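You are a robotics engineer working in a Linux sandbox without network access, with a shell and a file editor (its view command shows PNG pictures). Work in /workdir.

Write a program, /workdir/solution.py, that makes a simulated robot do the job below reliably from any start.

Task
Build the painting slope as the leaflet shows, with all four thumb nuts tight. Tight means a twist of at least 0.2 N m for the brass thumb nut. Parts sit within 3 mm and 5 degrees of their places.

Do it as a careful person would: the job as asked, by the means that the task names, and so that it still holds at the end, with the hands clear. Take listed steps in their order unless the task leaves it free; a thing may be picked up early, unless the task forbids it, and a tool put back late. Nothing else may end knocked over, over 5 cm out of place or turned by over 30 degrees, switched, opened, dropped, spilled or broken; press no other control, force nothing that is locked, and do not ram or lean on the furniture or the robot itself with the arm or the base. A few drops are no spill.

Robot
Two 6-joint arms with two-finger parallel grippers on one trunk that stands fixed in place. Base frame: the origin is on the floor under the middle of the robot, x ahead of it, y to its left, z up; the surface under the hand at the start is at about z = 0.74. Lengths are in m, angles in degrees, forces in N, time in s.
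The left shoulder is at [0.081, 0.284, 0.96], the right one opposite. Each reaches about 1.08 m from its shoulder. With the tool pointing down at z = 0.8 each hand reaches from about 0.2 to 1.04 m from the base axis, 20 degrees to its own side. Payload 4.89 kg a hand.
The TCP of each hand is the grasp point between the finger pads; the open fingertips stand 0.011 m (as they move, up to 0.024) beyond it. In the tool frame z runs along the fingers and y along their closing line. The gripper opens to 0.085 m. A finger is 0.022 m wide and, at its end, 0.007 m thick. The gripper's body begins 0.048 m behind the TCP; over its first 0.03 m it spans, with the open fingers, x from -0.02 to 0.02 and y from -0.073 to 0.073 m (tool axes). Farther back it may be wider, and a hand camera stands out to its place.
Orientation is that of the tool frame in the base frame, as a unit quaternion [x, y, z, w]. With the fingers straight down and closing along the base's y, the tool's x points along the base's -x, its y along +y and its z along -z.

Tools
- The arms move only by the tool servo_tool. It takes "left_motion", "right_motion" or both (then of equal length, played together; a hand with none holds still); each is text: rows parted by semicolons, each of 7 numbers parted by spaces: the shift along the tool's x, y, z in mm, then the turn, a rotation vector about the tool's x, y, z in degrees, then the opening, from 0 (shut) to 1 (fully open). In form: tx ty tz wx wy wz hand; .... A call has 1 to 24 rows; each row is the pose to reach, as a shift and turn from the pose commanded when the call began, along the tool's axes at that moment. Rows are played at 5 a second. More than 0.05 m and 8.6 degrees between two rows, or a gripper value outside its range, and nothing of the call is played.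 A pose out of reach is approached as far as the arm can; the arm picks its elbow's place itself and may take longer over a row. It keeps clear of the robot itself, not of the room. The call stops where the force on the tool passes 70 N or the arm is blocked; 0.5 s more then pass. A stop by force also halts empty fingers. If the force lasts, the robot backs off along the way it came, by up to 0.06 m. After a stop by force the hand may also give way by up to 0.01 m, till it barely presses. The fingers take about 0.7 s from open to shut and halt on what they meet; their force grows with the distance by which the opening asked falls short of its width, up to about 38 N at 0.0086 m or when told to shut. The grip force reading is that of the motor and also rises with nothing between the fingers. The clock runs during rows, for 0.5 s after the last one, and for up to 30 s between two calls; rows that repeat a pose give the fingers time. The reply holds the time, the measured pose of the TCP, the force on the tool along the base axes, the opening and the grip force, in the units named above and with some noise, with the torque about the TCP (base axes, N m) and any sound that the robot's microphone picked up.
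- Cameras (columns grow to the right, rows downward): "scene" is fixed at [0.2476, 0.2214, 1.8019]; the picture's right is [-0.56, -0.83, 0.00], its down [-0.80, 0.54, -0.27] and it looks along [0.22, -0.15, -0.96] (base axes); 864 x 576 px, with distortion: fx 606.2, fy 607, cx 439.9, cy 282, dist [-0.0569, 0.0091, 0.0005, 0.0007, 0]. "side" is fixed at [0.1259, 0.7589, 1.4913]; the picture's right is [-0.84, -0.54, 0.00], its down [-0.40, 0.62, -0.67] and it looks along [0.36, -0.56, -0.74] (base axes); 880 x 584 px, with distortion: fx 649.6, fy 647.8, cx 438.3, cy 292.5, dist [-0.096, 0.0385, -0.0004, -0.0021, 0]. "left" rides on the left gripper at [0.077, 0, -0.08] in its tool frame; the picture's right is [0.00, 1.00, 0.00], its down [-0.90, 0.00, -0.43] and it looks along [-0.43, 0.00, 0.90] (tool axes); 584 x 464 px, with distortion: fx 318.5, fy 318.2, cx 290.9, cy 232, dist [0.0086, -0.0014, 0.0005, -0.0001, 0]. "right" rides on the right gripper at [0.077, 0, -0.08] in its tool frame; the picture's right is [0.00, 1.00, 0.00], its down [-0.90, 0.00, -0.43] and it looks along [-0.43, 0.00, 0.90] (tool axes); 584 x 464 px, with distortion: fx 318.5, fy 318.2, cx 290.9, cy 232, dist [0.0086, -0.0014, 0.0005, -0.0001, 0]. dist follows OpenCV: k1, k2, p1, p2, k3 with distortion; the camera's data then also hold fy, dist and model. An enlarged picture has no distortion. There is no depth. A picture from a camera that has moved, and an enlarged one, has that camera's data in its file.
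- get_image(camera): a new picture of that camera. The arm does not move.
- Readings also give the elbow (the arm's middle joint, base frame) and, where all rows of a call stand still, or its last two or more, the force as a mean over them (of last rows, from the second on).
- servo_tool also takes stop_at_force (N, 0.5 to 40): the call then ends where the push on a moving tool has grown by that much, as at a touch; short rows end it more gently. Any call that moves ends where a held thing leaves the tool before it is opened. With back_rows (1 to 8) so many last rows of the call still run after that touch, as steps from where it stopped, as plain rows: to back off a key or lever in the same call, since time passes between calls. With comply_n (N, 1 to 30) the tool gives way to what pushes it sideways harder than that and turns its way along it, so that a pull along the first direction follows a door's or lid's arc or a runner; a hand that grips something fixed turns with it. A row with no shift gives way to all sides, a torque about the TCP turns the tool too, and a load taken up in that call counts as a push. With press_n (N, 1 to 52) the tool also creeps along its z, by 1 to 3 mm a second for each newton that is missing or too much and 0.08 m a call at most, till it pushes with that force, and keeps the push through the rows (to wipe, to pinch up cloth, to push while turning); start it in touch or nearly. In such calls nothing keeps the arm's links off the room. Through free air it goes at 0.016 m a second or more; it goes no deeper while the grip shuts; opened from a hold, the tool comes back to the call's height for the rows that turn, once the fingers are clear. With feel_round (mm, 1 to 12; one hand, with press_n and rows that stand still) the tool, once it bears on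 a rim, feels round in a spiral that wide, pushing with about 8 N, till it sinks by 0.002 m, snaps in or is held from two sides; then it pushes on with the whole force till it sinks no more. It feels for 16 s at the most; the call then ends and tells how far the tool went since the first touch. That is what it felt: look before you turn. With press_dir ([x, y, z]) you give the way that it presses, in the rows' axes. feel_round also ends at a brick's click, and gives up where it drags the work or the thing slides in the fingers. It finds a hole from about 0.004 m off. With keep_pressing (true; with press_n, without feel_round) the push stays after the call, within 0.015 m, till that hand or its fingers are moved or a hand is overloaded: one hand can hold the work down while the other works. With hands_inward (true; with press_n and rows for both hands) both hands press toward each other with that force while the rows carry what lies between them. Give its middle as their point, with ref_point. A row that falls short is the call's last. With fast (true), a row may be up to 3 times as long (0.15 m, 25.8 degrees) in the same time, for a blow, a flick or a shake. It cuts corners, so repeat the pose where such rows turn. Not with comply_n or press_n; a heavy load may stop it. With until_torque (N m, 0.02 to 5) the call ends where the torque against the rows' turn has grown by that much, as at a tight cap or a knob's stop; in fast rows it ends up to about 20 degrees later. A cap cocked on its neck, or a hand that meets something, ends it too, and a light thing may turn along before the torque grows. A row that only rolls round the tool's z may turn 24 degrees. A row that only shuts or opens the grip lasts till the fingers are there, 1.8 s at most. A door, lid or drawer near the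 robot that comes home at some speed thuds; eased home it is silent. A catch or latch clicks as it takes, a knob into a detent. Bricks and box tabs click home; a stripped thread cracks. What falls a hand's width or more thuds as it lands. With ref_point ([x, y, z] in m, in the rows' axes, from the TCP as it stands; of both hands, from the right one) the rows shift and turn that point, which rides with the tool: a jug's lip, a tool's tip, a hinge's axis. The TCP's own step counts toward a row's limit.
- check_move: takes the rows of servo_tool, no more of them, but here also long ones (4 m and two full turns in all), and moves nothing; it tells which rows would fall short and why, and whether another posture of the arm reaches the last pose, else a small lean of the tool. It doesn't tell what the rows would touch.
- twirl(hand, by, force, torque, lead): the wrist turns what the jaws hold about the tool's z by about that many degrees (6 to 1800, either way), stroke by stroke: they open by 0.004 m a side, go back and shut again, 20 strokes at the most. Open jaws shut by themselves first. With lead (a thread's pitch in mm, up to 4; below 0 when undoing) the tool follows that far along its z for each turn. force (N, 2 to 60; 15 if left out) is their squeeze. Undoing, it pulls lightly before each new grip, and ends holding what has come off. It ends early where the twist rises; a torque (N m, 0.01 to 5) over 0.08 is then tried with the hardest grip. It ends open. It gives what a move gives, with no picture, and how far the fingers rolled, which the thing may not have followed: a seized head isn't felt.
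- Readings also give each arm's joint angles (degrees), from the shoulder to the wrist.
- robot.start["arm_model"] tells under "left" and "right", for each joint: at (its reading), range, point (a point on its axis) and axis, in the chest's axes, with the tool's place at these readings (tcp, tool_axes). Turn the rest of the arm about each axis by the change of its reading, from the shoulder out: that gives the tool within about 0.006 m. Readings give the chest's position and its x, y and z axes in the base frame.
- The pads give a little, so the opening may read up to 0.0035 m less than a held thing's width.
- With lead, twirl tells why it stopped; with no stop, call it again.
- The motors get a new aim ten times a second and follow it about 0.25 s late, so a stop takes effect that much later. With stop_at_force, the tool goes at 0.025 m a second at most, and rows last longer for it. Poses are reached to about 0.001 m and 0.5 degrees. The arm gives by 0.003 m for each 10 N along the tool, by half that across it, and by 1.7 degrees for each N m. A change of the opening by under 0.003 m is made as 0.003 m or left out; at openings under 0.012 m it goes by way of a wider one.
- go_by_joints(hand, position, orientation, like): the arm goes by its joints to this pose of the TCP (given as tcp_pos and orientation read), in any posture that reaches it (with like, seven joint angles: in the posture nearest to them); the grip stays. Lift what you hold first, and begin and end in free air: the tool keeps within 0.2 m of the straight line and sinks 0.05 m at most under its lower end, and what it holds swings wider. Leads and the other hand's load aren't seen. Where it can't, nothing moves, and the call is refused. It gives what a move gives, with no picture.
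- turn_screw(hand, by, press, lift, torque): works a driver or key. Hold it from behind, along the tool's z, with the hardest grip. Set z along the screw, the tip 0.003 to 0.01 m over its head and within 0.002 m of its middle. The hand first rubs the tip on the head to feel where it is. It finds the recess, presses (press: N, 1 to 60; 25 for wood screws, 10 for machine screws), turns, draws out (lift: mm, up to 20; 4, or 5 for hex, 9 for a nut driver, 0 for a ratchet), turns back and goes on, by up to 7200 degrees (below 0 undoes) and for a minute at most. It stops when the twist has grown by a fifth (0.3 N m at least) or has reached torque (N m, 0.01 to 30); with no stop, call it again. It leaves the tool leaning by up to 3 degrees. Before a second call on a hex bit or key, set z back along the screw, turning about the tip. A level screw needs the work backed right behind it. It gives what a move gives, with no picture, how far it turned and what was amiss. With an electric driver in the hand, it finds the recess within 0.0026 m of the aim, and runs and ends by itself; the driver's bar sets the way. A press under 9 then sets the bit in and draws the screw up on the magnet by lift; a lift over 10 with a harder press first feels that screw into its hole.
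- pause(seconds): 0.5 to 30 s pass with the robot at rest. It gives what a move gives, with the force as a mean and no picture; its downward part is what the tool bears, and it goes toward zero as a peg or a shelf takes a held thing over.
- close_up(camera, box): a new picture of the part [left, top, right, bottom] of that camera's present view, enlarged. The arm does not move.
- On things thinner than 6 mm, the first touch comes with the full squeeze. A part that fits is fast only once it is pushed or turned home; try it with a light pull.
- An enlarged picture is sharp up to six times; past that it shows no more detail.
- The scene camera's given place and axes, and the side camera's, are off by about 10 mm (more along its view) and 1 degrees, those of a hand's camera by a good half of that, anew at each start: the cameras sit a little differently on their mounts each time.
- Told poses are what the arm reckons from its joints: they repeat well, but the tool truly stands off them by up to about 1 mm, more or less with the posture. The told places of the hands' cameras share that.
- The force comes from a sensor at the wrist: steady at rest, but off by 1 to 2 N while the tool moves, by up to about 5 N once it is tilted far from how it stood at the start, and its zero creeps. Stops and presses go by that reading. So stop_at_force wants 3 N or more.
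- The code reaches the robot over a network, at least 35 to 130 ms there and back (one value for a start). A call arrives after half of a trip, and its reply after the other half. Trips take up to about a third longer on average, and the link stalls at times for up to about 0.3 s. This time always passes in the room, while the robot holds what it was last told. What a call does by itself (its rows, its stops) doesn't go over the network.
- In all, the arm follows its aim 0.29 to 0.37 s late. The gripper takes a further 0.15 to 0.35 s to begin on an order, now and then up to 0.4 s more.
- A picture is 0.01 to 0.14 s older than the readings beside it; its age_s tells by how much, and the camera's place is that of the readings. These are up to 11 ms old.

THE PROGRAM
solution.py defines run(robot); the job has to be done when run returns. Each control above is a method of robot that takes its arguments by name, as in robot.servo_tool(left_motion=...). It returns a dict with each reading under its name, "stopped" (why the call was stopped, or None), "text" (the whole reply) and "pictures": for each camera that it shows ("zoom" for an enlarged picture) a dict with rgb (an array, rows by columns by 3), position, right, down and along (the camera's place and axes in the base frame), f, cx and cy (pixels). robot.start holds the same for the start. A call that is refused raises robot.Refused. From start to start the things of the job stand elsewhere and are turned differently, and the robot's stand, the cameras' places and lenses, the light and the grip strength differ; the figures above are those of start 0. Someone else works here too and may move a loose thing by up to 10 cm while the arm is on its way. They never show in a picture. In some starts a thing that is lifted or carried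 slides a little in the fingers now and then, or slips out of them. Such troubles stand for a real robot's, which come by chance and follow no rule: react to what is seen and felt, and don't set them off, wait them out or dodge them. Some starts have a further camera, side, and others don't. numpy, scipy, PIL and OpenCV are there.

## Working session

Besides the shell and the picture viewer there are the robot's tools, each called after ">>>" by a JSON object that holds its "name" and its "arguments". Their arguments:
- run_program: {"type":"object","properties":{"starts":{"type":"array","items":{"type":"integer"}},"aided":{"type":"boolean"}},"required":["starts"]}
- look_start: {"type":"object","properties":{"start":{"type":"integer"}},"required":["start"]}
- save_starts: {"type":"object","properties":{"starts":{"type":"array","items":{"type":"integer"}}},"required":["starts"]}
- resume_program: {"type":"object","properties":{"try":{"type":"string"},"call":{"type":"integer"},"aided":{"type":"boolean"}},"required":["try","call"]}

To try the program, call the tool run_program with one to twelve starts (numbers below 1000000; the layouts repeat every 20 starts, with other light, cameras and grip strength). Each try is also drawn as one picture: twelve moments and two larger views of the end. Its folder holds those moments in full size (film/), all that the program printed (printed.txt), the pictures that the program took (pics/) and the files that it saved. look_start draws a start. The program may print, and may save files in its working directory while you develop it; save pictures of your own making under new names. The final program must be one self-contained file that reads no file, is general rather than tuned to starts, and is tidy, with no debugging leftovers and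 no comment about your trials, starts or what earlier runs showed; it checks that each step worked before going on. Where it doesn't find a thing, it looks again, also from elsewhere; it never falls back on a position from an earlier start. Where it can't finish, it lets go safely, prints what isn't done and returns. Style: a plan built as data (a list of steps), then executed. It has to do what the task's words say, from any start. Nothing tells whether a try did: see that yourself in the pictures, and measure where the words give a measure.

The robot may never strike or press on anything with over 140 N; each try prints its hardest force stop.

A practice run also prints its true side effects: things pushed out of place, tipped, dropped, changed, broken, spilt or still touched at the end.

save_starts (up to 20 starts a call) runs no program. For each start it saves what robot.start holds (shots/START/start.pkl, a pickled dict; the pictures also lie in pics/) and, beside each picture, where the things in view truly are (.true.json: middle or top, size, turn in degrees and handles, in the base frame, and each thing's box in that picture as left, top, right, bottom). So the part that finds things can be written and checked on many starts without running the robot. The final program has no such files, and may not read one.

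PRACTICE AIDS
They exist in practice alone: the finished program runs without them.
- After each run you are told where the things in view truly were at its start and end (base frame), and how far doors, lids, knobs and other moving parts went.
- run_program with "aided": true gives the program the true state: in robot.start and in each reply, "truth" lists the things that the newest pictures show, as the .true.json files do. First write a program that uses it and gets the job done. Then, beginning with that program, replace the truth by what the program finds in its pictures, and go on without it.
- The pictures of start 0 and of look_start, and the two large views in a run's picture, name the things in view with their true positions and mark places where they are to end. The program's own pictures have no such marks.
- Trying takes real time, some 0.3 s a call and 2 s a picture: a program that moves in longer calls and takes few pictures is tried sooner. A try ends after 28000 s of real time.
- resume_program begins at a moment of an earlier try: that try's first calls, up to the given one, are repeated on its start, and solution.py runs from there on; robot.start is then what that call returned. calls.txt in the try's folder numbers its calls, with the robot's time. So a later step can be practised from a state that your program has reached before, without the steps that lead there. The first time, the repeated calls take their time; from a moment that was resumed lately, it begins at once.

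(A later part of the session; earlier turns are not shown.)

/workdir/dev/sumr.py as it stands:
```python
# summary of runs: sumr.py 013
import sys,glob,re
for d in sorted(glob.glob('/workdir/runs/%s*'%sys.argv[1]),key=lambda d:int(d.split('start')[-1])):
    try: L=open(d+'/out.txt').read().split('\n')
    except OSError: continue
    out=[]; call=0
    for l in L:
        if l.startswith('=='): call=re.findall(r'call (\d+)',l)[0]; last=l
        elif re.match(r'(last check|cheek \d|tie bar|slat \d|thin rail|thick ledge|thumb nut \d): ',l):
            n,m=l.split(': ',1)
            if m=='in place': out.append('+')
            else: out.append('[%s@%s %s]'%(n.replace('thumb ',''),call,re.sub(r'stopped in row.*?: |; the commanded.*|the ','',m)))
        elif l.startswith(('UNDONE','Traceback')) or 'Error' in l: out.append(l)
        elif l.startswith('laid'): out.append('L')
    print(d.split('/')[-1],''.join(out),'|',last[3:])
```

```bash
cd /workdir; ls; ls dev src; wc -l src/*.py; python dev/sumr.py 022 | cut -c1-260
```

```text
dev
pics
runs
shots
solution.py
src
start0
dev:
__pycache__
build.py
col.py
data.py
downs.py
draw.py
dump.py
ed.py
fit0.py
m1.py
m2.py
m3.py
m4.py
m5.py
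m6.py
main.py
mat.py
mont.py
rec.py
show.py
stub.py
sumr.py
t2.py
t3.py
t4.py
t5.py
t_find.py
t_insp.py
t_nut.py
t_nut2.py
tr.py
x0.py

src:
__pycache__
a_geometry.py
b_vision.py
c_hand.py
d_find.py
e_plan.py
f_build.py
  335 src/a_geometry.py
  220 src/b_vision.py
  142 src/c_hand.py
  308 src/d_find.py
  266 src/e_plan.py
  629 src/f_build.py
 1900 total
022_start100 +[cheek 2@80 dropped]+[tie bar@159 dropped]+++[slat 3@306 slat is no longer where it was seen][slat 3@350 dropped]++[slat 5@463 dropped]L[slat 5@517 slat is not where it was seen]+L+++[nut 2@710 dropped]+++UNDONE [] | 13 thumb nut 4 call 861 lost 
022_start101 +[cheek 2@79 dropped]+++[slat 2@208 slat is no longer where it was seen]++[slat 4@301 dropped]+L[slat 5@382 dropped]L+++[nut 1@554 dropped]+[nut 2@638 dropped][nut 2@694 nut is not where it was seen]LLLLLLLL[nut 2@733 no nut could be taken right w
022_start111 +[cheek 2@80 dropped]+++[slat 2@215 left arm was stopped: held thing left tool]+[slat 3@291 dropped]L+++[thin rail@444 dropped]+[thick ledge@527 dropped]+[nut 1@612 dropped][nut 1@666 right arm was stopped: held thing left tool]+[nut 2@748 left ar
022_start112 ++++[slat 2@154 dropped]+++L[slat 5@282 dropped]+[thin rail@376 dropped]++++[nut 3@549 dropped]+[nut 4@631 dropped]+UNDONE [] | 13 thumb nut 4 call 718 lost real 2896 cpu 184
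022_start114 [cheek 1@54 dropped][cheek 1@109 cheek did not come up]++[tie bar@213 dropped]+[slat 1@310 dropped][slat 1@368 fingers missed slat]+[slat 2@439 dropped]+[slat 3@520 dropped]+[slat 4@599 dropped]+[slat 5@683 fingers missed slat][slat 5@730 slat is 
022_start116 [cheek 1@52 dropped]++++[slat 2@207 dropped]++[slat 4@317 slat is no longer where it was seen]+[slat 5@385 dropped]++[thick ledge@491 dropped]+[nut 1@578 dropped]++L[nut 3@696 dropped]LL+L[nut 4@829 nut is not where it was seen]L[nut 4@887 nut is 
022_start117 ++[tie bar@106 dropped]+++[slat 3@248 dropped]++[slat 5@351 dropped]L+[thin rail@445 dropped][thin rail@500 thin rail is not where it was seen][thin rail@539 thin rail is not where it was seen][thin rail@580 thin rail is not where it was seen][thi
022_start119 [cheek 1@54 dropped]+[cheek 2@135 dropped]+[tie bar@214 dropped]++++[slat 4@377 left arm was stopped: held thing left tool]+[slat 5@452 dropped]+[thin rail@531 dropped]+++++[nut 4@746 nut did not come up]L[nut 4@797 dropped]+UNDONE [] | 13 thumb n
```

```bash
cd /workdir; cat src/a_geometry.py
```

```text
"""Builds the painting slope: cheeks, tie bar, slats, rails and thumb nuts, in the leaflet's order.

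Lengths are in mm and angles in degrees; a pose is a 4 x 4 matrix in the robot's base frame.
Parts are found in overview pictures, measured by fitting their edges in hand camera pictures,
set in under force stops, and checked in their places before the next step begins.
"""
import contextlib
import functools
import itertools
import re
from dataclasses import dataclass, field

import cv2
import numpy as np
from scipy.spatial import ConvexHull, cKDTree
from scipy.spatial.transform import Rotation

inv, norm = np.linalg.inv, np.linalg.norm
X, Y, Z = np.eye(3)


# ---------------------------------------------------------------- poses

def pose(rotation=None, position=(0, 0, 0)):
    matrix = np.eye(4)
    matrix[:3, 3] = position
    if rotation is not None:
        matrix[:3, :3] = rotation
    return matrix


def shift(x=0.0, y=0.0, z=0.0):
    return pose(None, (x, y, z))


def spin(axis, degrees):
    return pose(Rotation.from_rotvec(np.asarray(axis) * degrees, degrees=True).as_matrix())


def from_twist(twist):
    """The pose that is a shift (three numbers) and a rotation vector (three more) away."""
    return pose(Rotation.from_rotvec(twist[3:], degrees=True).as_matrix(), twist[:3])


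def to_twist(matrix):
    return np.r_[matrix[:3, 3], Rotation.from_matrix(matrix[:3, :3]).as_rotvec(degrees=True)]


def apart(a, b):
    """Distance and angle between two poses."""
    twist = to_twist(inv(a) @ b)
    return norm(twist[:3]), norm(twist[3:])


def apply(matrix, points):
    return np.asarray(points, float) @ matrix[:3, :3].T + matrix[:3, 3]


def unit(vectors):
    return vectors / np.maximum(norm(vectors, axis=-1, keepdims=True), 1e-9)


def heading(vector):
    return np.degrees(np.arctan2(vector[1], vector[0]))


def angle(a, b):
    return np.degrees(np.arccos(np.clip(unit(a) @ unit(b), -1, 1)))


def frame(x_axis, z_axis, position=(0, 0, 0)):
    """The pose with this z axis and its x axis as near to x_axis as that allows."""
    z_axis = unit(np.asarray(z_axis, float))
    y_axis = unit(np.cross(z_axis, x_axis))
    return pose(np.c_[np.cross(y_axis, z_axis), y_axis, z_axis], position)


def circle(centre, axis, radius, count):
    across = frame(X if abs(axis[0]) < 0.9 else Y, axis)[:3, :2].T
    turns = np.linspace(0, 2 * np.pi, count, endpoint=False)
    return centre + radius * np.c_[np.cos(turns), np.sin(turns)] @ across


def corners(xs, ys, zs):
    return np.array(list(itertools.product(xs, ys, zs)), float)


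# ---------------------------------------------------------------- shapes

class Shape:
    """A rigid thing: edges and round posts to look for, and the convex solids that it fills."""

    def __init__(self, name=""):
        self.name = name
        self.points = self.tangents = self.corners = np.zeros((0, 3))
        self.marks = np.zeros(0, bool)
        self.posts, self.solids = [], []

    def trace(self, points, tangents, mark=False):
        self.points = np.r_[self.points, points]
        self.tangents = np.r_[self.tangents, np.broadcast_to(tangents, points.shape)]
        self.marks = np.r_[self.marks, np.full(len(points), mark)]

    def edge(self, a, b, mark=False):
        a, b = np.array(a, float), np.array(b, float)
        length = norm(b - a)
        if length > 4:
            places = np.linspace(1.8, length - 1.8, int(3 + length / 6))
            self.trace(a + np.outer(places, unit(b - a)), unit(b - a), mark)

    def outline(self, points, mark=False):
        for a, b in zip(points, np.roll(points, -1, axis=0)):
            self.edge(a, b, mark)

    def ring(self, centre, axis, radius, mark=False):
        points = circle(np.array(centre, float), axis, radius, int(10 + 2.5 * radius))
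        self.trace(points, unit(np.cross(axis, points - centre)), mark)

    def solid(self, points):
        points = np.array(points, float)
        self.corners = np.r_[self.corners, points]
        self.solids.append(np.unique(ConvexHull(points).equations.round(5), axis=0))

    def plate(self, profile, thickness, pieces=None):
        """A profile in x and z, drawn out along y; pieces are its convex parts."""
        faces = [[(x, side * thickness / 2, z) for x, z in profile] for side in (-1, 1)]
        for face in faces:
            self.outline(face)
        for a, b in zip(*faces):
            self.edge(a, b)
        for piece in pieces or [profile]:
            self.solid([(x, side * thickness / 2, z) for x, z in piece for side in (-1, 1)])

    def post(self, foot, axis, length, radius):
        foot = np.array(foot, float)
        self.posts.append((foot, axis, length, radius))
        self.solid(np.r_[circle(foot, axis, radius, 10),
                         circle(foot + axis * length, axis, radius, 10)])

    def add(self, other, place):
        """Takes in another shape that stands at this place."""
        turned = place[:3, :3].T
        self.points = np.r_[self.points, apply(place, other.points)]
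        self.tangents = np.r_[self.tangents, other.tangents @ turned]
        self.marks = np.r_[self.marks, other.marks]
        self.corners = np.r_[self.corners, apply(place, other.corners)]
        self.posts += [(apply(place, foot), axis @ turned, *size) for foot, axis, *size in other.posts]
        self.solids += [planes @ inv(place) for planes in other.solids]

    @property
    def surface(self):
        return np.r_[self.points, self.corners]

    @property
    def middle(self):
        return (self.corners.min(axis=0) + self.corners.max(axis=0)) / 2

    def inner(self):
        """Points at random a little under the surface."""
        points = np.random.default_rng(0).uniform(self.corners.min(axis=0), self.corners.max(axis=0), (20000, 3))
        depths = -self.clearance(points)
        return points[(depths > 1.5) & (depths < 5)][:200]

    def edges_from(self, eye):
        """Points, tangents and marks of all edges, with the posts' outlines as seen from eye."""
        points, tangents = [self.points], [self.tangents]
        for foot, axis, length, radius in self.posts:
            toward = eye - foot - axis * ((eye - foot) @ axis)
            lean = radius / max(norm(toward), radius)
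            places = np.linspace(1, length - 1.5, int(3 + length / 4))
            if lean < 0.4:
                for side in (-1, 1):
                    out = lean * unit(toward) + side * np.sqrt(1 - lean ** 2) * np.cross(axis, unit(toward))
                    points.append(foot + radius * out + np.outer(places, axis))
                    tangents.append(np.tile(axis, (len(places), 1)))
        points, tangents = np.concatenate(points), np.concatenate(tangents)
        return points, tangents, np.r_[self.marks, np.zeros(len(points) - len(self.marks), bool)]

    def hides(self, eye, points, grow=-0.15):
        """Which of the points the solids hide from eye."""
        hidden = np.zeros(len(points), bool)
        for planes in self.solids:
            outside = planes[:, :3] @ eye + planes[:, 3] - grow
            rate = (points - eye) @ planes[:, :3].T
            crossing = -outside / np.where(abs(rate) < 1e-9, 1e-9, rate)
            enters = np.where(rate < 0, crossing, 0).max(axis=1)
            leaves = np.where(rate >= 0, crossing, 1).min(axis=1)
            hidden |= enters < np.minimum(leaves, 1)
        return hidden

    def clearance(self, points):
        """How far each point is outside the solids, at least; below zero inside."""
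        return np.min([(points @ planes[:, :3].T + planes[:, 3]).max(axis=1)
                       for planes in self.solids], axis=0)


def rectangle(left, right, low, high):
    return [(left, low), (right, low), (right, high), (left, high)]


SLOPE = 15.0
SPAN = 90.0                      # from the middle of a bar to each cheek
BAR_END = 115.0
TENON_X, TENON_LENGTH = 55.0, 11.0
LOW_SEAT, SLOPE_END, CHEEK_END = 16.0, 68.0, 96.0
NOTCH_X, NOTCH_FLOOR = 13.15, 21.8
PEG_XS, PEG_LENGTH = 26.27 * np.arange(-2, 3), 7.7
STUD_X = 82.0
PEG_AXIS = spin(Y, -SLOPE)[:3, 2]


def cheek_height(x):
    return LOW_SEAT + (np.clip(x, -SLOPE_END, SLOPE_END) + SLOPE_END) * np.tan(np.radians(SLOPE))


STUD_TOPS = {-STUD_X: LOW_SEAT + 36.5, STUD_X: cheek_height(STUD_X) + 24.5}


def base_shape():
    """Origin in the middle of the top face, x up the slope."""
    shape = Shape("base")
    shape.plate(rectangle(-105, 105, -18, 0), 240)
    for x, y, z in corners((-TENON_X, TENON_X), (-SPAN, SPAN), (0,)):
        shape.outline([(x + a, y + b, z) for a, b in rectangle(-15.3, 15.3, -5.3, 5.3)], mark=True)
    return shape


def cheek_shape():
    """Origin in the middle of the underside, x toward the high end."""
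    shape = Shape("cheek")
    left, right = NOTCH_X - 5.3, NOTCH_X + 5.3
    top = {x: (x, cheek_height(x)) for x in (-CHEEK_END, -SLOPE_END, left, right, SLOPE_END, CHEEK_END)}
    shape.plate([(-CHEEK_END, 0), (CHEEK_END, 0), top[CHEEK_END], top[SLOPE_END], top[right],
                 (right, NOTCH_FLOOR), (left, NOTCH_FLOOR), top[left], top[-SLOPE_END], top[-CHEEK_END]], 14,
                [rectangle(-CHEEK_END, CHEEK_END, 0, LOW_SEAT), rectangle(left - 1, right + 1, 0, NOTCH_FLOOR),
                 [(-SLOPE_END, 0), (left, 0), top[left], top[-SLOPE_END]],
                 [(right, 0), (CHEEK_END, 0), top[CHEEK_END], top[SLOPE_END], top[right]]])
    for x in (-TENON_X, TENON_X):
        shape.plate(rectangle(x - 15, x + 15, -TENON_LENGTH, 0), 10)
    for x in PEG_XS:
        foot = np.array([x, 0, cheek_height(x)])
        shape.post(foot, PEG_AXIS, PEG_LENGTH, 2.92)
        shape.ring(foot, PEG_AXIS, 2.92)
        shape.ring(foot + PEG_AXIS * (PEG_LENGTH - 0.8), PEG_AXIS, 2.92, mark=True)
    for x, stud_top in STUD_TOPS.items():
        shape.post((x, 0, cheek_height(x)), Z, stud_top - cheek_height(x), 2.92)
        shape.ring((x, 0, stud_top - 0.8), Z, 2.92)
    return shape


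def tie_shape():
    """Origin in the middle, x along it, the notches open toward -z."""
    shape = Shape("tie bar")
    inner, outer = SPAN - 7.3, SPAN + 7.3
    half = [(inner, -12), (inner, 0), (outer, 0), (outer, -12), (BAR_END, -12), (BAR_END, 12)]
    shape.plate(half + [(-x, z) for x, z in half[::-1]], 10,
                [rectangle(-BAR_END, BAR_END, 0, 12), rectangle(-inner, inner, -12, 12),
                 rectangle(outer, BAR_END, -12, 12), rectangle(-BAR_END, -outer, -12, 12)])
    return shape


def bar_shape(name, width, thickness, hole):
    """Origin in the middle, x along it, the holes along z."""
    shape = Shape(name)
    shape.plate(rectangle(-BAR_END, BAR_END, -thickness / 2, thickness / 2), width)
    for centre in corners((-SPAN, SPAN), (0,), (-thickness / 2, thickness / 2)):
        shape.ring(centre, Z, hole / 2, mark=True)
    return shape


def nut_shape():
    """Origin in the middle of the knurled wheel, the boss toward -z."""
    shape = Shape("nut")
    shape.post((0, 0, -5), Z, 10, 12.8)
    shape.post((0, 0, -9), Z, 4, 8)
    for z, radius in ((5, 12.3), (-4.55, 12.7), (-9, 8)):
        shape.ring((0, 0, z), Z, radius)
    for z in (5, -9):
        shape.ring((0, 0, z), Z, 3.25, mark=True)
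    return shape


def plate_shape(name, profile, length):
    shape = Shape(name)
    shape.plate(profile, length)
    return shape


BASE, CHEEK, TIE, NUT = base_shape(), cheek_shape(), tie_shape(), nut_shape()
SLAT = bar_shape("slat", 20, 9, 6.8)
RAIL = bar_shape("thin rail", 24, 12, 7.0)
LEDGE = bar_shape("thick ledge", 24, 24, 7.0)
MAT = plate_shape("mat", rectangle(-175, 175, -9, 0), 760)
LEAFLET = plate_shape("leaflet", [(0, 0), (193, 0), (96.5, 265)], 420)


def symmetries(shape):
    """The turns after which a part is the same as before."""
    if shape is NUT:
        return [spin(Z, turn) for turn in range(0, 360, 15)]
    return [np.eye(4), spin(Z, 180), spin(X, 180), spin(Y, 180)][:{CHEEK: 1, TIE: 2}.get(shape, 4)]


def fingertip(gap):
    """How far the fingertips stand beyond the TCP: they swing on parallel links."""
    return np.sqrt(57.5 ** 2 - (gap / 2 - 5.7) ** 2) - 33.0


def finger_shape(gap):
    """The fingers and their links in the tool frame, when they are this far apart."""
    shape = Shape("fingers")
    face, tip = gap / 2, fingertip(gap)
    for side in (-1, 1):
        flip = np.array([1, side, 1])
        shape.solid(corners((-11, 11), (face, face + 7), (tip - 37.5, tip)) * flip)
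        shape.solid(np.r_[corners((-7.5, 7.5), (face + 6, face + 13), (tip - 6,)),
                          corners((-7.5, 7.5), (face + 6, face + 16), (tip - 10, tip - 38))] * flip)
        shape.solid(corners((-14, 14), (face + 1.5, face + 31), (tip - 57, tip - 39)) * flip)
        shape.solid(np.r_[corners((-19.5, 19.5), (face + 1.5, face + 13), (tip - 39, tip - 50)),
                          corners((-19.5, 19.5), (5, 20), (-80,))] * flip)
        shape.solid(np.r_[corners((-14, 14), (face + 20, face + 31), (tip - 46,)),
                          corners((-14, 14), (30, face + 38), (-80,))] * flip)
    return shape


@functools.cache
def hand_shape(gap):
    """The fingers with the gripper's body, its camera and the wrist."""
    shape = finger_shape(gap)
    shape.solid(np.r_[corners((-20, 20), (-45, 45), (-48,)), corners((-38, 38), (-45, 45), (-80, -150))])
    shape.solid(corners((55, 100), (-22, 22), (-72, -130)))
    shape.solid(corners((-70, -35), (-25, 25), (-80, -130)))
    shape.post((0, 0, -150), -Z, 150, 55)
    return shape
```

```bash
cd /workdir; cat src/b_vision.py src/c_hand.py
```

```text
from a_geometry import *  # build: drop


# ---------------------------------------------------------------- pictures and edge fitting

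@dataclass(eq=False)
class Thing:
    shape: Shape
    pose: np.ndarray
    doubted: int = 0         # how often a close look has shown it to be of no use

    @property
    def middle(self):
        return apply(self.pose, self.shape.middle)

    @property
    def surface(self):
        return apply(self.pose, self.shape.surface)

    def clearance(self, points):
        return self.shape.clearance(apply(inv(self.pose), points))


def distance(a, b, far=40.0):
    """How near two things come to each other, up to far."""
    least = far
    surfaces = a.surface, b.surface
    for points, other, box in ((surfaces[0], b, surfaces[1]), (surfaces[1], a, surfaces[0])):
        near = points[((points > box.min(axis=0) - far) & (points < box.max(axis=0) + far)).all(axis=1)]
        if len(near):
            least = min(least, other.clearance(near).min())
    return least


class Camera:
    """A camera, with the correction from the pose that it is told to have to its true one."""

    def __init__(self, name):
        self.name, self.mount = name, np.eye(4)


class View:
    """One picture. gripper is the hand that carried the camera, if any."""

    def __init__(self, camera, picture, gripper=None):
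        self.camera, self.gripper = camera, gripper
        self.rgb = picture["rgb"]
        self.smooth = cv2.GaussianBlur(self.rgb.astype(np.float32), (0, 0), 0.7)
        self.size = np.array(self.rgb.shape[1::-1])
        self.focal = np.array([picture["f"], picture.get("fy", picture["f"])])
        self.centre = np.array([picture["cx"], picture["cy"]]) - 0.5
        self.lens = np.array(picture.get("dist", np.zeros(5)), float)
        axes = Rotation.from_matrix(np.c_[picture["right"], picture["down"], picture["along"]])
        self.told = pose(axes.as_matrix(), np.array(picture["position"]) * 1000)

    @property
    def pose(self):
        return self.told @ self.camera.mount

    def project(self, points):
        local = apply(inv(self.pose), points)
        x, y = np.clip(local[:, :2] / np.maximum(local[:, 2:], 1e-3), -1.5, 1.5).T
        k1, k2, p1, p2, k3 = self.lens
        r = x * x + y * y
        swell = 1 + r * (k1 + r * (k2 + r * k3))
        return np.c_[x * swell + 2 * p1 * x * y + p2 * (r + 2 * x * x),
                     y * swell + p1 * (r + 2 * y * y) + 2 * p2 * x * y] * self.focal + self.centre

    def inside(self, pixels, border=3):
        return ((pixels > border) & (pixels < self.size - 1 - border)).all(axis=-1)

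    def colours(self, pixels):
        pixels = pixels.astype(np.float32)
        return cv2.remap(self.smooth, pixels[..., 0], pixels[..., 1], cv2.INTER_LINEAR,
                         borderMode=cv2.BORDER_REPLICATE)

    def sees(self, points, blockers):
        """Which points are in the picture with neither the fingers nor a blocker before them."""
        seen = self.inside(self.project(points))
        eye = self.pose[:3, 3]
        hiders = [(thing, -0.15) for thing in blockers] + ([(self.gripper, 1.2)] if self.gripper else [])
        for thing, grow in hiders:
            if seen.any():
                back = inv(thing.pose)
                seen[seen] = ~thing.shape.hides(apply(back, eye), apply(back, points[seen]), grow)
        return seen


@dataclass
class Edges:
    """What pictures show across a thing's edges, one row for each point on them."""
    offsets: np.ndarray      # pixels from the expected edge to the best few edges found
    strengths: np.ndarray    # how sharp those are, 0 to 1
    slopes: np.ndarray       # pixels for each unit of twist of the thing, then of the camera's mount
    noise: np.ndarray        # pixels by which a true edge may be off
    scales: np.ndarray       # pixels for each mm
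    marks: np.ndarray        # whether the point is on a hole, slot or peg
    points: np.ndarray
    index: np.ndarray


def merged(points, tangents, pixels, along, scales):
    """Which edge points run so close beside a nearer edge that the picture shows only that one."""
    a, b = cKDTree(pixels).query_pairs(4 + 3.5 * scales.max(), output_type="ndarray").T
    step = pixels[b] - pixels[a]
    close = ((abs(step[:, 0] * along[a, 1] - step[:, 1] * along[a, 0]) < 4)
             & (abs((tangents[a] * tangents[b]).sum(axis=1)) > 0.999)
             & (norm(np.cross(points[b] - points[a], tangents[a]), axis=1) > 7))
    return np.isin(np.arange(len(points)), np.where(scales[a] < scales[b], a, b)[close])


def find_edges(thing, view, blockers, reach):
    """Searches the picture up to reach (mm) to both sides of each visible edge of the thing."""
    eye = view.pose[:3, 3]
    local, tangents, marks = thing.shape.edges_from(apply(inv(thing.pose), eye))
    points = apply(thing.pose, local)
    pixels = view.project(points)
    along = view.project(apply(thing.pose, local + 0.1 * tangents)) - pixels
    scales = view.focal[0] / norm(points - eye, axis=1)
    keep = view.sees(points, [thing, *blockers]) & (norm(along, axis=1) > 0.025 * scales)
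    if not keep.any():
        return None
    along = unit(along)
    keep[keep] = ~merged(local[keep], tangents[keep], pixels[keep], along[keep], scales[keep])
    local, points, pixels, along, scales, marks = (a[keep] for a in (local, points, pixels, along, scales, marks))
    across = np.c_[-along[:, 1], along[:, 0]]
    limits = np.clip(reach * scales, 1.5, 40)
    steps = np.arange(-np.ceil(limits.max()) - 1, np.ceil(limits.max()) + 1.1, 0.5)
    line = pixels[:, None] + across[:, None] * steps[:, None]
    sideways = (along * np.clip(0.6 * scales, 0.5, 2.5)[:, None])[:, None]
    profile = sum(view.colours(line + k * sideways) for k in (-1, -0.5, 0, 0.5, 1)) / 5
    contrast = norm(profile[:, 2:] - profile[:, :-2], axis=2) * view.inside(line[:, 1:-1], 1)
    before, middle, after = contrast[:, :-2], contrast[:, 1:-1], contrast[:, 2:]
    places = steps[2:-2] + 0.25 * (before - after) / np.minimum(before - 2 * middle + after, -1e-6)
    peaks = np.where((middle > before) & (middle >= after) & (abs(places) < limits[:, None]), middle, 0)
    best = np.argsort(-peaks, axis=1)[:, :4]
    peaks, offsets = np.take_along_axis(peaks, best, 1), np.take_along_axis(places, best, 1)
    strengths = np.clip((peaks - 2.5) / 9, 0, 1)
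    gradient = np.stack([((view.project(points + 0.1 * axis) - pixels) * across).sum(axis=1) / 0.1
                         for axis in (X, Y, Z)], axis=1)
    slopes = []
    for holder, sign in ((thing.pose, 1), (view.pose, -1)):
        pull = sign * gradient @ holder[:3, :3]
        slopes += [pull, np.radians(np.cross(apply(inv(holder), points), pull))]
    return Edges(np.where(strengths > 0, offsets, 1e3), strengths, np.hstack(slopes),
                 np.hypot(0.35, 0.12 * scales), scales, marks, local, np.flatnonzero(keep))


def gather_edges(thing, views, blockers, reach):
    found = [edges for edges in (find_edges(thing, view, blockers, reach) for view in views) if edges]
    if found:
        return Edges(*(np.concatenate(column) for column in zip(*(vars(e).values() for e in found))))


def agreement(edges, twists, blur):
    """For each twist and point: how well a found edge agrees, and how far off that edge is."""
    misses = edges.offsets - (twists @ edges.slopes.T)[..., None]
    width = np.hypot(edges.noise, blur * edges.scales)[:, None]
    fits = edges.strengths / (1 + (misses / (2 * width)) ** 2) ** 2
    best = fits.argmax(axis=-1)[..., None]
    return np.take_along_axis(fits, best, -1)[..., 0], np.take_along_axis(misses, best, -1)[..., 0]


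def settle(edges, twist, so_far, spread, blurs):
    """Robust least squares for the twist, which with so_far should stay within spread of zero."""
    for blur in blurs:
        weights, misses = agreement(edges, twist, blur)
        weights = weights / (edges.noise ** 2 + (blur * edges.scales) ** 2) / 8
        information = edges.slopes.T @ (weights[:, None] * edges.slopes) + np.diag(spread ** -2.0)
        twist = twist + np.linalg.solve(information, edges.slopes.T @ (weights * misses)
                                        - (so_far + twist) / spread ** 2)
    return twist, information


@dataclass
class Fit:
    pose: np.ndarray
    score: float = 0.0       # the share of the visible edges that the pictures show
    marks: float = 0.0       # the same for holes, slots and pegs alone; 1 if none is in view
    count: int = 0
    doubt: np.ndarray = field(default_factory=lambda: np.full(6, 99.0))


def fit(shape, guess, views, spread, blockers=(), mount_spread=None):
    """The pose near guess that fits the pictures; spread is the guess's error along its own axes.

    With mount_spread the mount of the views' camera is corrected as well.
    """
    thing, camera = Thing(shape, guess), views[0].camera
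    first_mount = camera.mount
    spread = np.r_[spread, np.full(6, 1e-6) if mount_spread is None else mount_spread].astype(float)
    reach, random = None, np.random.default_rng(0)
    for final in (False, False, False, True):
        if reach is None:
            lever = np.radians(norm(shape.corners, axis=1).max())
            reach = 2.0 * norm(np.r_[spread[:3], spread[6:9]], np.inf) + 1.5 * lever * spread[5] + 0.5
            edges = gather_edges(thing, views, blockers, reach)
            if edges is None:
                return Fit(guess)
            few = Edges(*(column[::1 + len(column) // 250] for column in vars(edges).values()))
            draws = np.r_[np.zeros((1, 12)), random.normal(size=(600, 12)) * spread]
            draws = draws[np.argsort(-agreement(few, draws, reach / 10)[0].sum(axis=1))[:8]]
            blurs = np.repeat(np.geomspace(reach / 8, 0.1, 5), 2)
            draws = np.array([settle(few, draw, np.zeros(12), spread, blurs)[0] for draw in draws])
            merit = agreement(few, draws, 0.1)[0].mean(axis=1) - 0.004 * ((draws / spread) ** 2).sum(axis=1)
            twist = draws[merit.argmax()]
        else:
            edges = gather_edges(thing, views, blockers, 1.5)
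            if edges is None:
                return Fit(guess)
            so_far = np.r_[to_twist(inv(guess) @ thing.pose), to_twist(inv(first_mount) @ camera.mount)]
            twist, information = settle(edges, np.zeros(12), so_far, spread,
                                        (0, 0, 0) if final else (0.3, 0.3, 0.15, 0.15, 0, 0))
        thing.pose = thing.pose @ from_twist(twist[:6])
        if mount_spread is not None:
            camera.mount = camera.mount @ from_twist(twist[6:])
    weights, misses = agreement(edges, twist, 0)
    shown = (weights > 0.03) / (1 + (misses / (2.2 * edges.noise)) ** 4)
    return Fit(thing.pose, shown.mean(), shown[edges.marks].mean() if edges.marks.any() else 1.0,
               len(shown), np.sqrt(np.diag(inv(information)))[:6])
from b_vision import *  # build: drop


# ---------------------------------------------------------------- the hands

DOWN = pose(np.diag([-1.0, 1.0, -1.0]))
CAMERA_IN_TOOL = pose(np.c_[(0, 1, 0), (-0.90238, 0, -0.43094), (-0.43094, 0, 0.90238)], (77, 0, -80))
FULL_GAP = 85.3


class Setback(Exception):
    """A step did not work this time."""


def yaw_of(tool):
    """How far the tool is turned about the vertical from its usual way of pointing down."""
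    _, _, z, w = Rotation.from_matrix((tool @ DOWN)[:3, :3]).as_quat(canonical=True)
    return np.degrees(2 * np.arctan2(z, w))


def tool_at(position, yaw=0.0, lean=0.0):
    """The tool pointing down, turned by yaw, its tip swung toward its camera's side by lean."""
    return pose(None, position) @ spin(Z, yaw) @ spin(Y, lean) @ DOWN


def tool_viewing(point, distance, yaw=0.0, lean=15.0):
    """The tool pose whose camera has the point in the middle of its picture."""
    camera = tool_at((0, 0, 0), yaw, lean) @ CAMERA_IN_TOOL
    return tool_at(point - camera[:3, 2] * distance - camera[:3, 3], yaw, lean)


def between(a, b, step, turn):
    """Poses from a (left out) to b, turning about the vertical the way that the wrist can."""
    yaws = yaw_of(a), yaw_of(b)
    leans = [to_twist(spin(Z, -yaw) @ tool @ DOWN)[3:] for yaw, tool in zip(yaws, (a, b))]
    travel, swing = norm(b[:3, 3] - a[:3, 3]), np.hypot(yaws[1] - yaws[0], norm(leans[1] - leans[0]))
    count = int(max(1, np.ceil(travel / step), np.ceil(swing / turn)))
    return [pose(None, (1 - k) * a[:3, 3] + k * b[:3, 3]) @ spin(Z, (1 - k) * yaws[0] + k * yaws[1])
            @ from_twist(np.r_[0, 0, 0, (1 - k) * leans[0] + k * leans[1]]) @ DOWN
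            for k in np.arange(1, count + 1) / count]


class Hand:
    """One arm with its gripper and camera. aim is the pose last commanded, pose the one read."""

    def __init__(self, robot, side):
        self.robot, self.side = robot, side
        self.sign = 1 if side == "left" else -1
        self.camera = Camera(side)
        self.opening = 1.0
        self.load = None          # the thing in the fingers, with its pose in the tool frame
        self.mishaps = 0          # setbacks with this hand since a part was last set in
        self.barred = []          # places that the arm has failed to get to
        self.bias = np.zeros(3)   # from the position that is read to the one that pictures tell
        self.evidence = np.diag([0.1, 0.1, 0.1, 0.01, 0])    # normal equations for that and the camera's depth
        self.read(robot.start)
        self.lose_aim()
        self.shoulder = np.array([60, 420 * self.sign, 960])

    def reaches(self, tool, spare=0.0):
        """Whether the arm can put the tool there without being stretched, folded or wrung."""
        wrist = apply(tool, (0, 0, -242)) - self.shoulder
        out, from_other_arm = norm(wrist[:2]), norm(wrist[:2] + (0, 2 * self.shoulder[1]))
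        if min(out, from_other_arm) < 330 + spare or any(norm(tool[:3, 3] - place) < 40 for place in self.barred):
            return False
        bearing = heading(wrist) + self.sign * np.degrees(np.arcsin(134 / out))
        across = spin(Z, bearing)[:3, 1]
        forearm_end = wrist + self.sign * 134 * across - 100 * unit(np.cross(tool[:3, 2], across))
        return norm(forearm_end) < 808 - spare and abs(yaw_of(tool) - bearing) < 165

    def read(self, reply):
        reading = {key[len(self.side) + 1:]: value for key, value in reply.items()
                   if key.startswith(self.side + "_")}
        self.pose = pose(Rotation.from_quat(reading["orientation"]).as_matrix(),
                         np.array(reading["tcp_pos"]) * 1000 + self.bias)
        self.gap = reading["finger_gap"] * 1000
        self.force = np.array(reading.get("mean force", reading["ft_force"]), float)
        self.torque = np.array(reading["torque"], float)
        return reply

    def lose_aim(self):
        """After a call that ends where the robot decides, its aim is known only from the reading."""
        self.aim, self.landings, self.landed = self.pose.copy(), 0, False

    def rows(self, poses):
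        return "; ".join(" ".join(f"{value:.3f}" for value in (*to_twist(inv(self.aim) @ p), self.opening))
                         for p in poses)

    def play(self, poses, **options):
        """Runs through the poses; returns why the robot stopped, or None."""
        for first in range(0, len(poses), 24):
            part = poses[first:first + 24]
            reply = self.read(self.robot.servo_tool(**{self.side + "_motion": self.rows(part)}, **options))
            stopped = reply["stopped"]
            if "out of reach" in reply["text"]:
                stopped = "out of reach"
                self.barred += [part[:int(row)][-1][:3, 3] for row in re.findall(r"\(row ([1-9]\d*)", reply["text"])]
            if stopped or "press_n" in options or "comply_n" in options:
                self.lose_aim()
            else:
                self.aim, self.landed = part[-1].copy(), False
            if stopped:
                return stopped

    def go(self, *targets, step=40.0, turn=7.0, **options):
        poses = [self.aim]
        for target in targets:
            poses += between(poses[-1], target, step, turn)
        return self.play(poses[1:] + [poses[-1]] * 2, **options)

    def fly(self, *targets, **options):
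        """A move through free air."""
        stopped = self.go(*targets, **options)
        if stopped:
            raise Setback(f"the {self.side} arm was stopped: {stopped}")
        self.landed = True

    def feel(self, *targets):
        """A slow move that should be free, but ends at a light touch; tilting upsets the force reading."""
        tilting = max(angle(self.aim[:3, 2], target[:3, 2]) for target in targets)
        self.fly(*targets, stop_at_force=4 + 0.08 * tilting)

    def grip(self, gap):
        self.opening = float(np.clip(gap / FULL_GAP, 0, 1))
        self.play([self.aim] * 2)

    def rest(self, seconds=0.5):
        self.read(self.robot.pause(seconds=seconds))

    def look(self):
        """A picture from the hand's camera; the place told with it is steadier than the readings."""
        view = View(self.camera, self.robot.get_image(camera=self.side)["pictures"][self.side])
        told, along = view.told @ inv(CAMERA_IN_TOOL), view.told[:3, 2]
        rows = np.c_[np.eye(3), along, (told - self.pose)[:3, 3] + self.bias]
        self.evidence += rows.T @ rows
        self.bias, depth = np.split(np.linalg.solve(self.evidence[:4, :4], self.evidence[:4, 4]), [3])
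        self.pose = shift(*-depth * along) @ told
        if self.landed:           # the arm lands a little off each time, but on its aim on average
            self.landings, self.landed = min(self.landings + 1, 3), False
            self.aim = self.aim @ from_twist(to_twist(inv(self.aim) @ self.pose) / self.landings)
        view.gripper = Thing(finger_shape(self.gap), self.pose)
        return view
```

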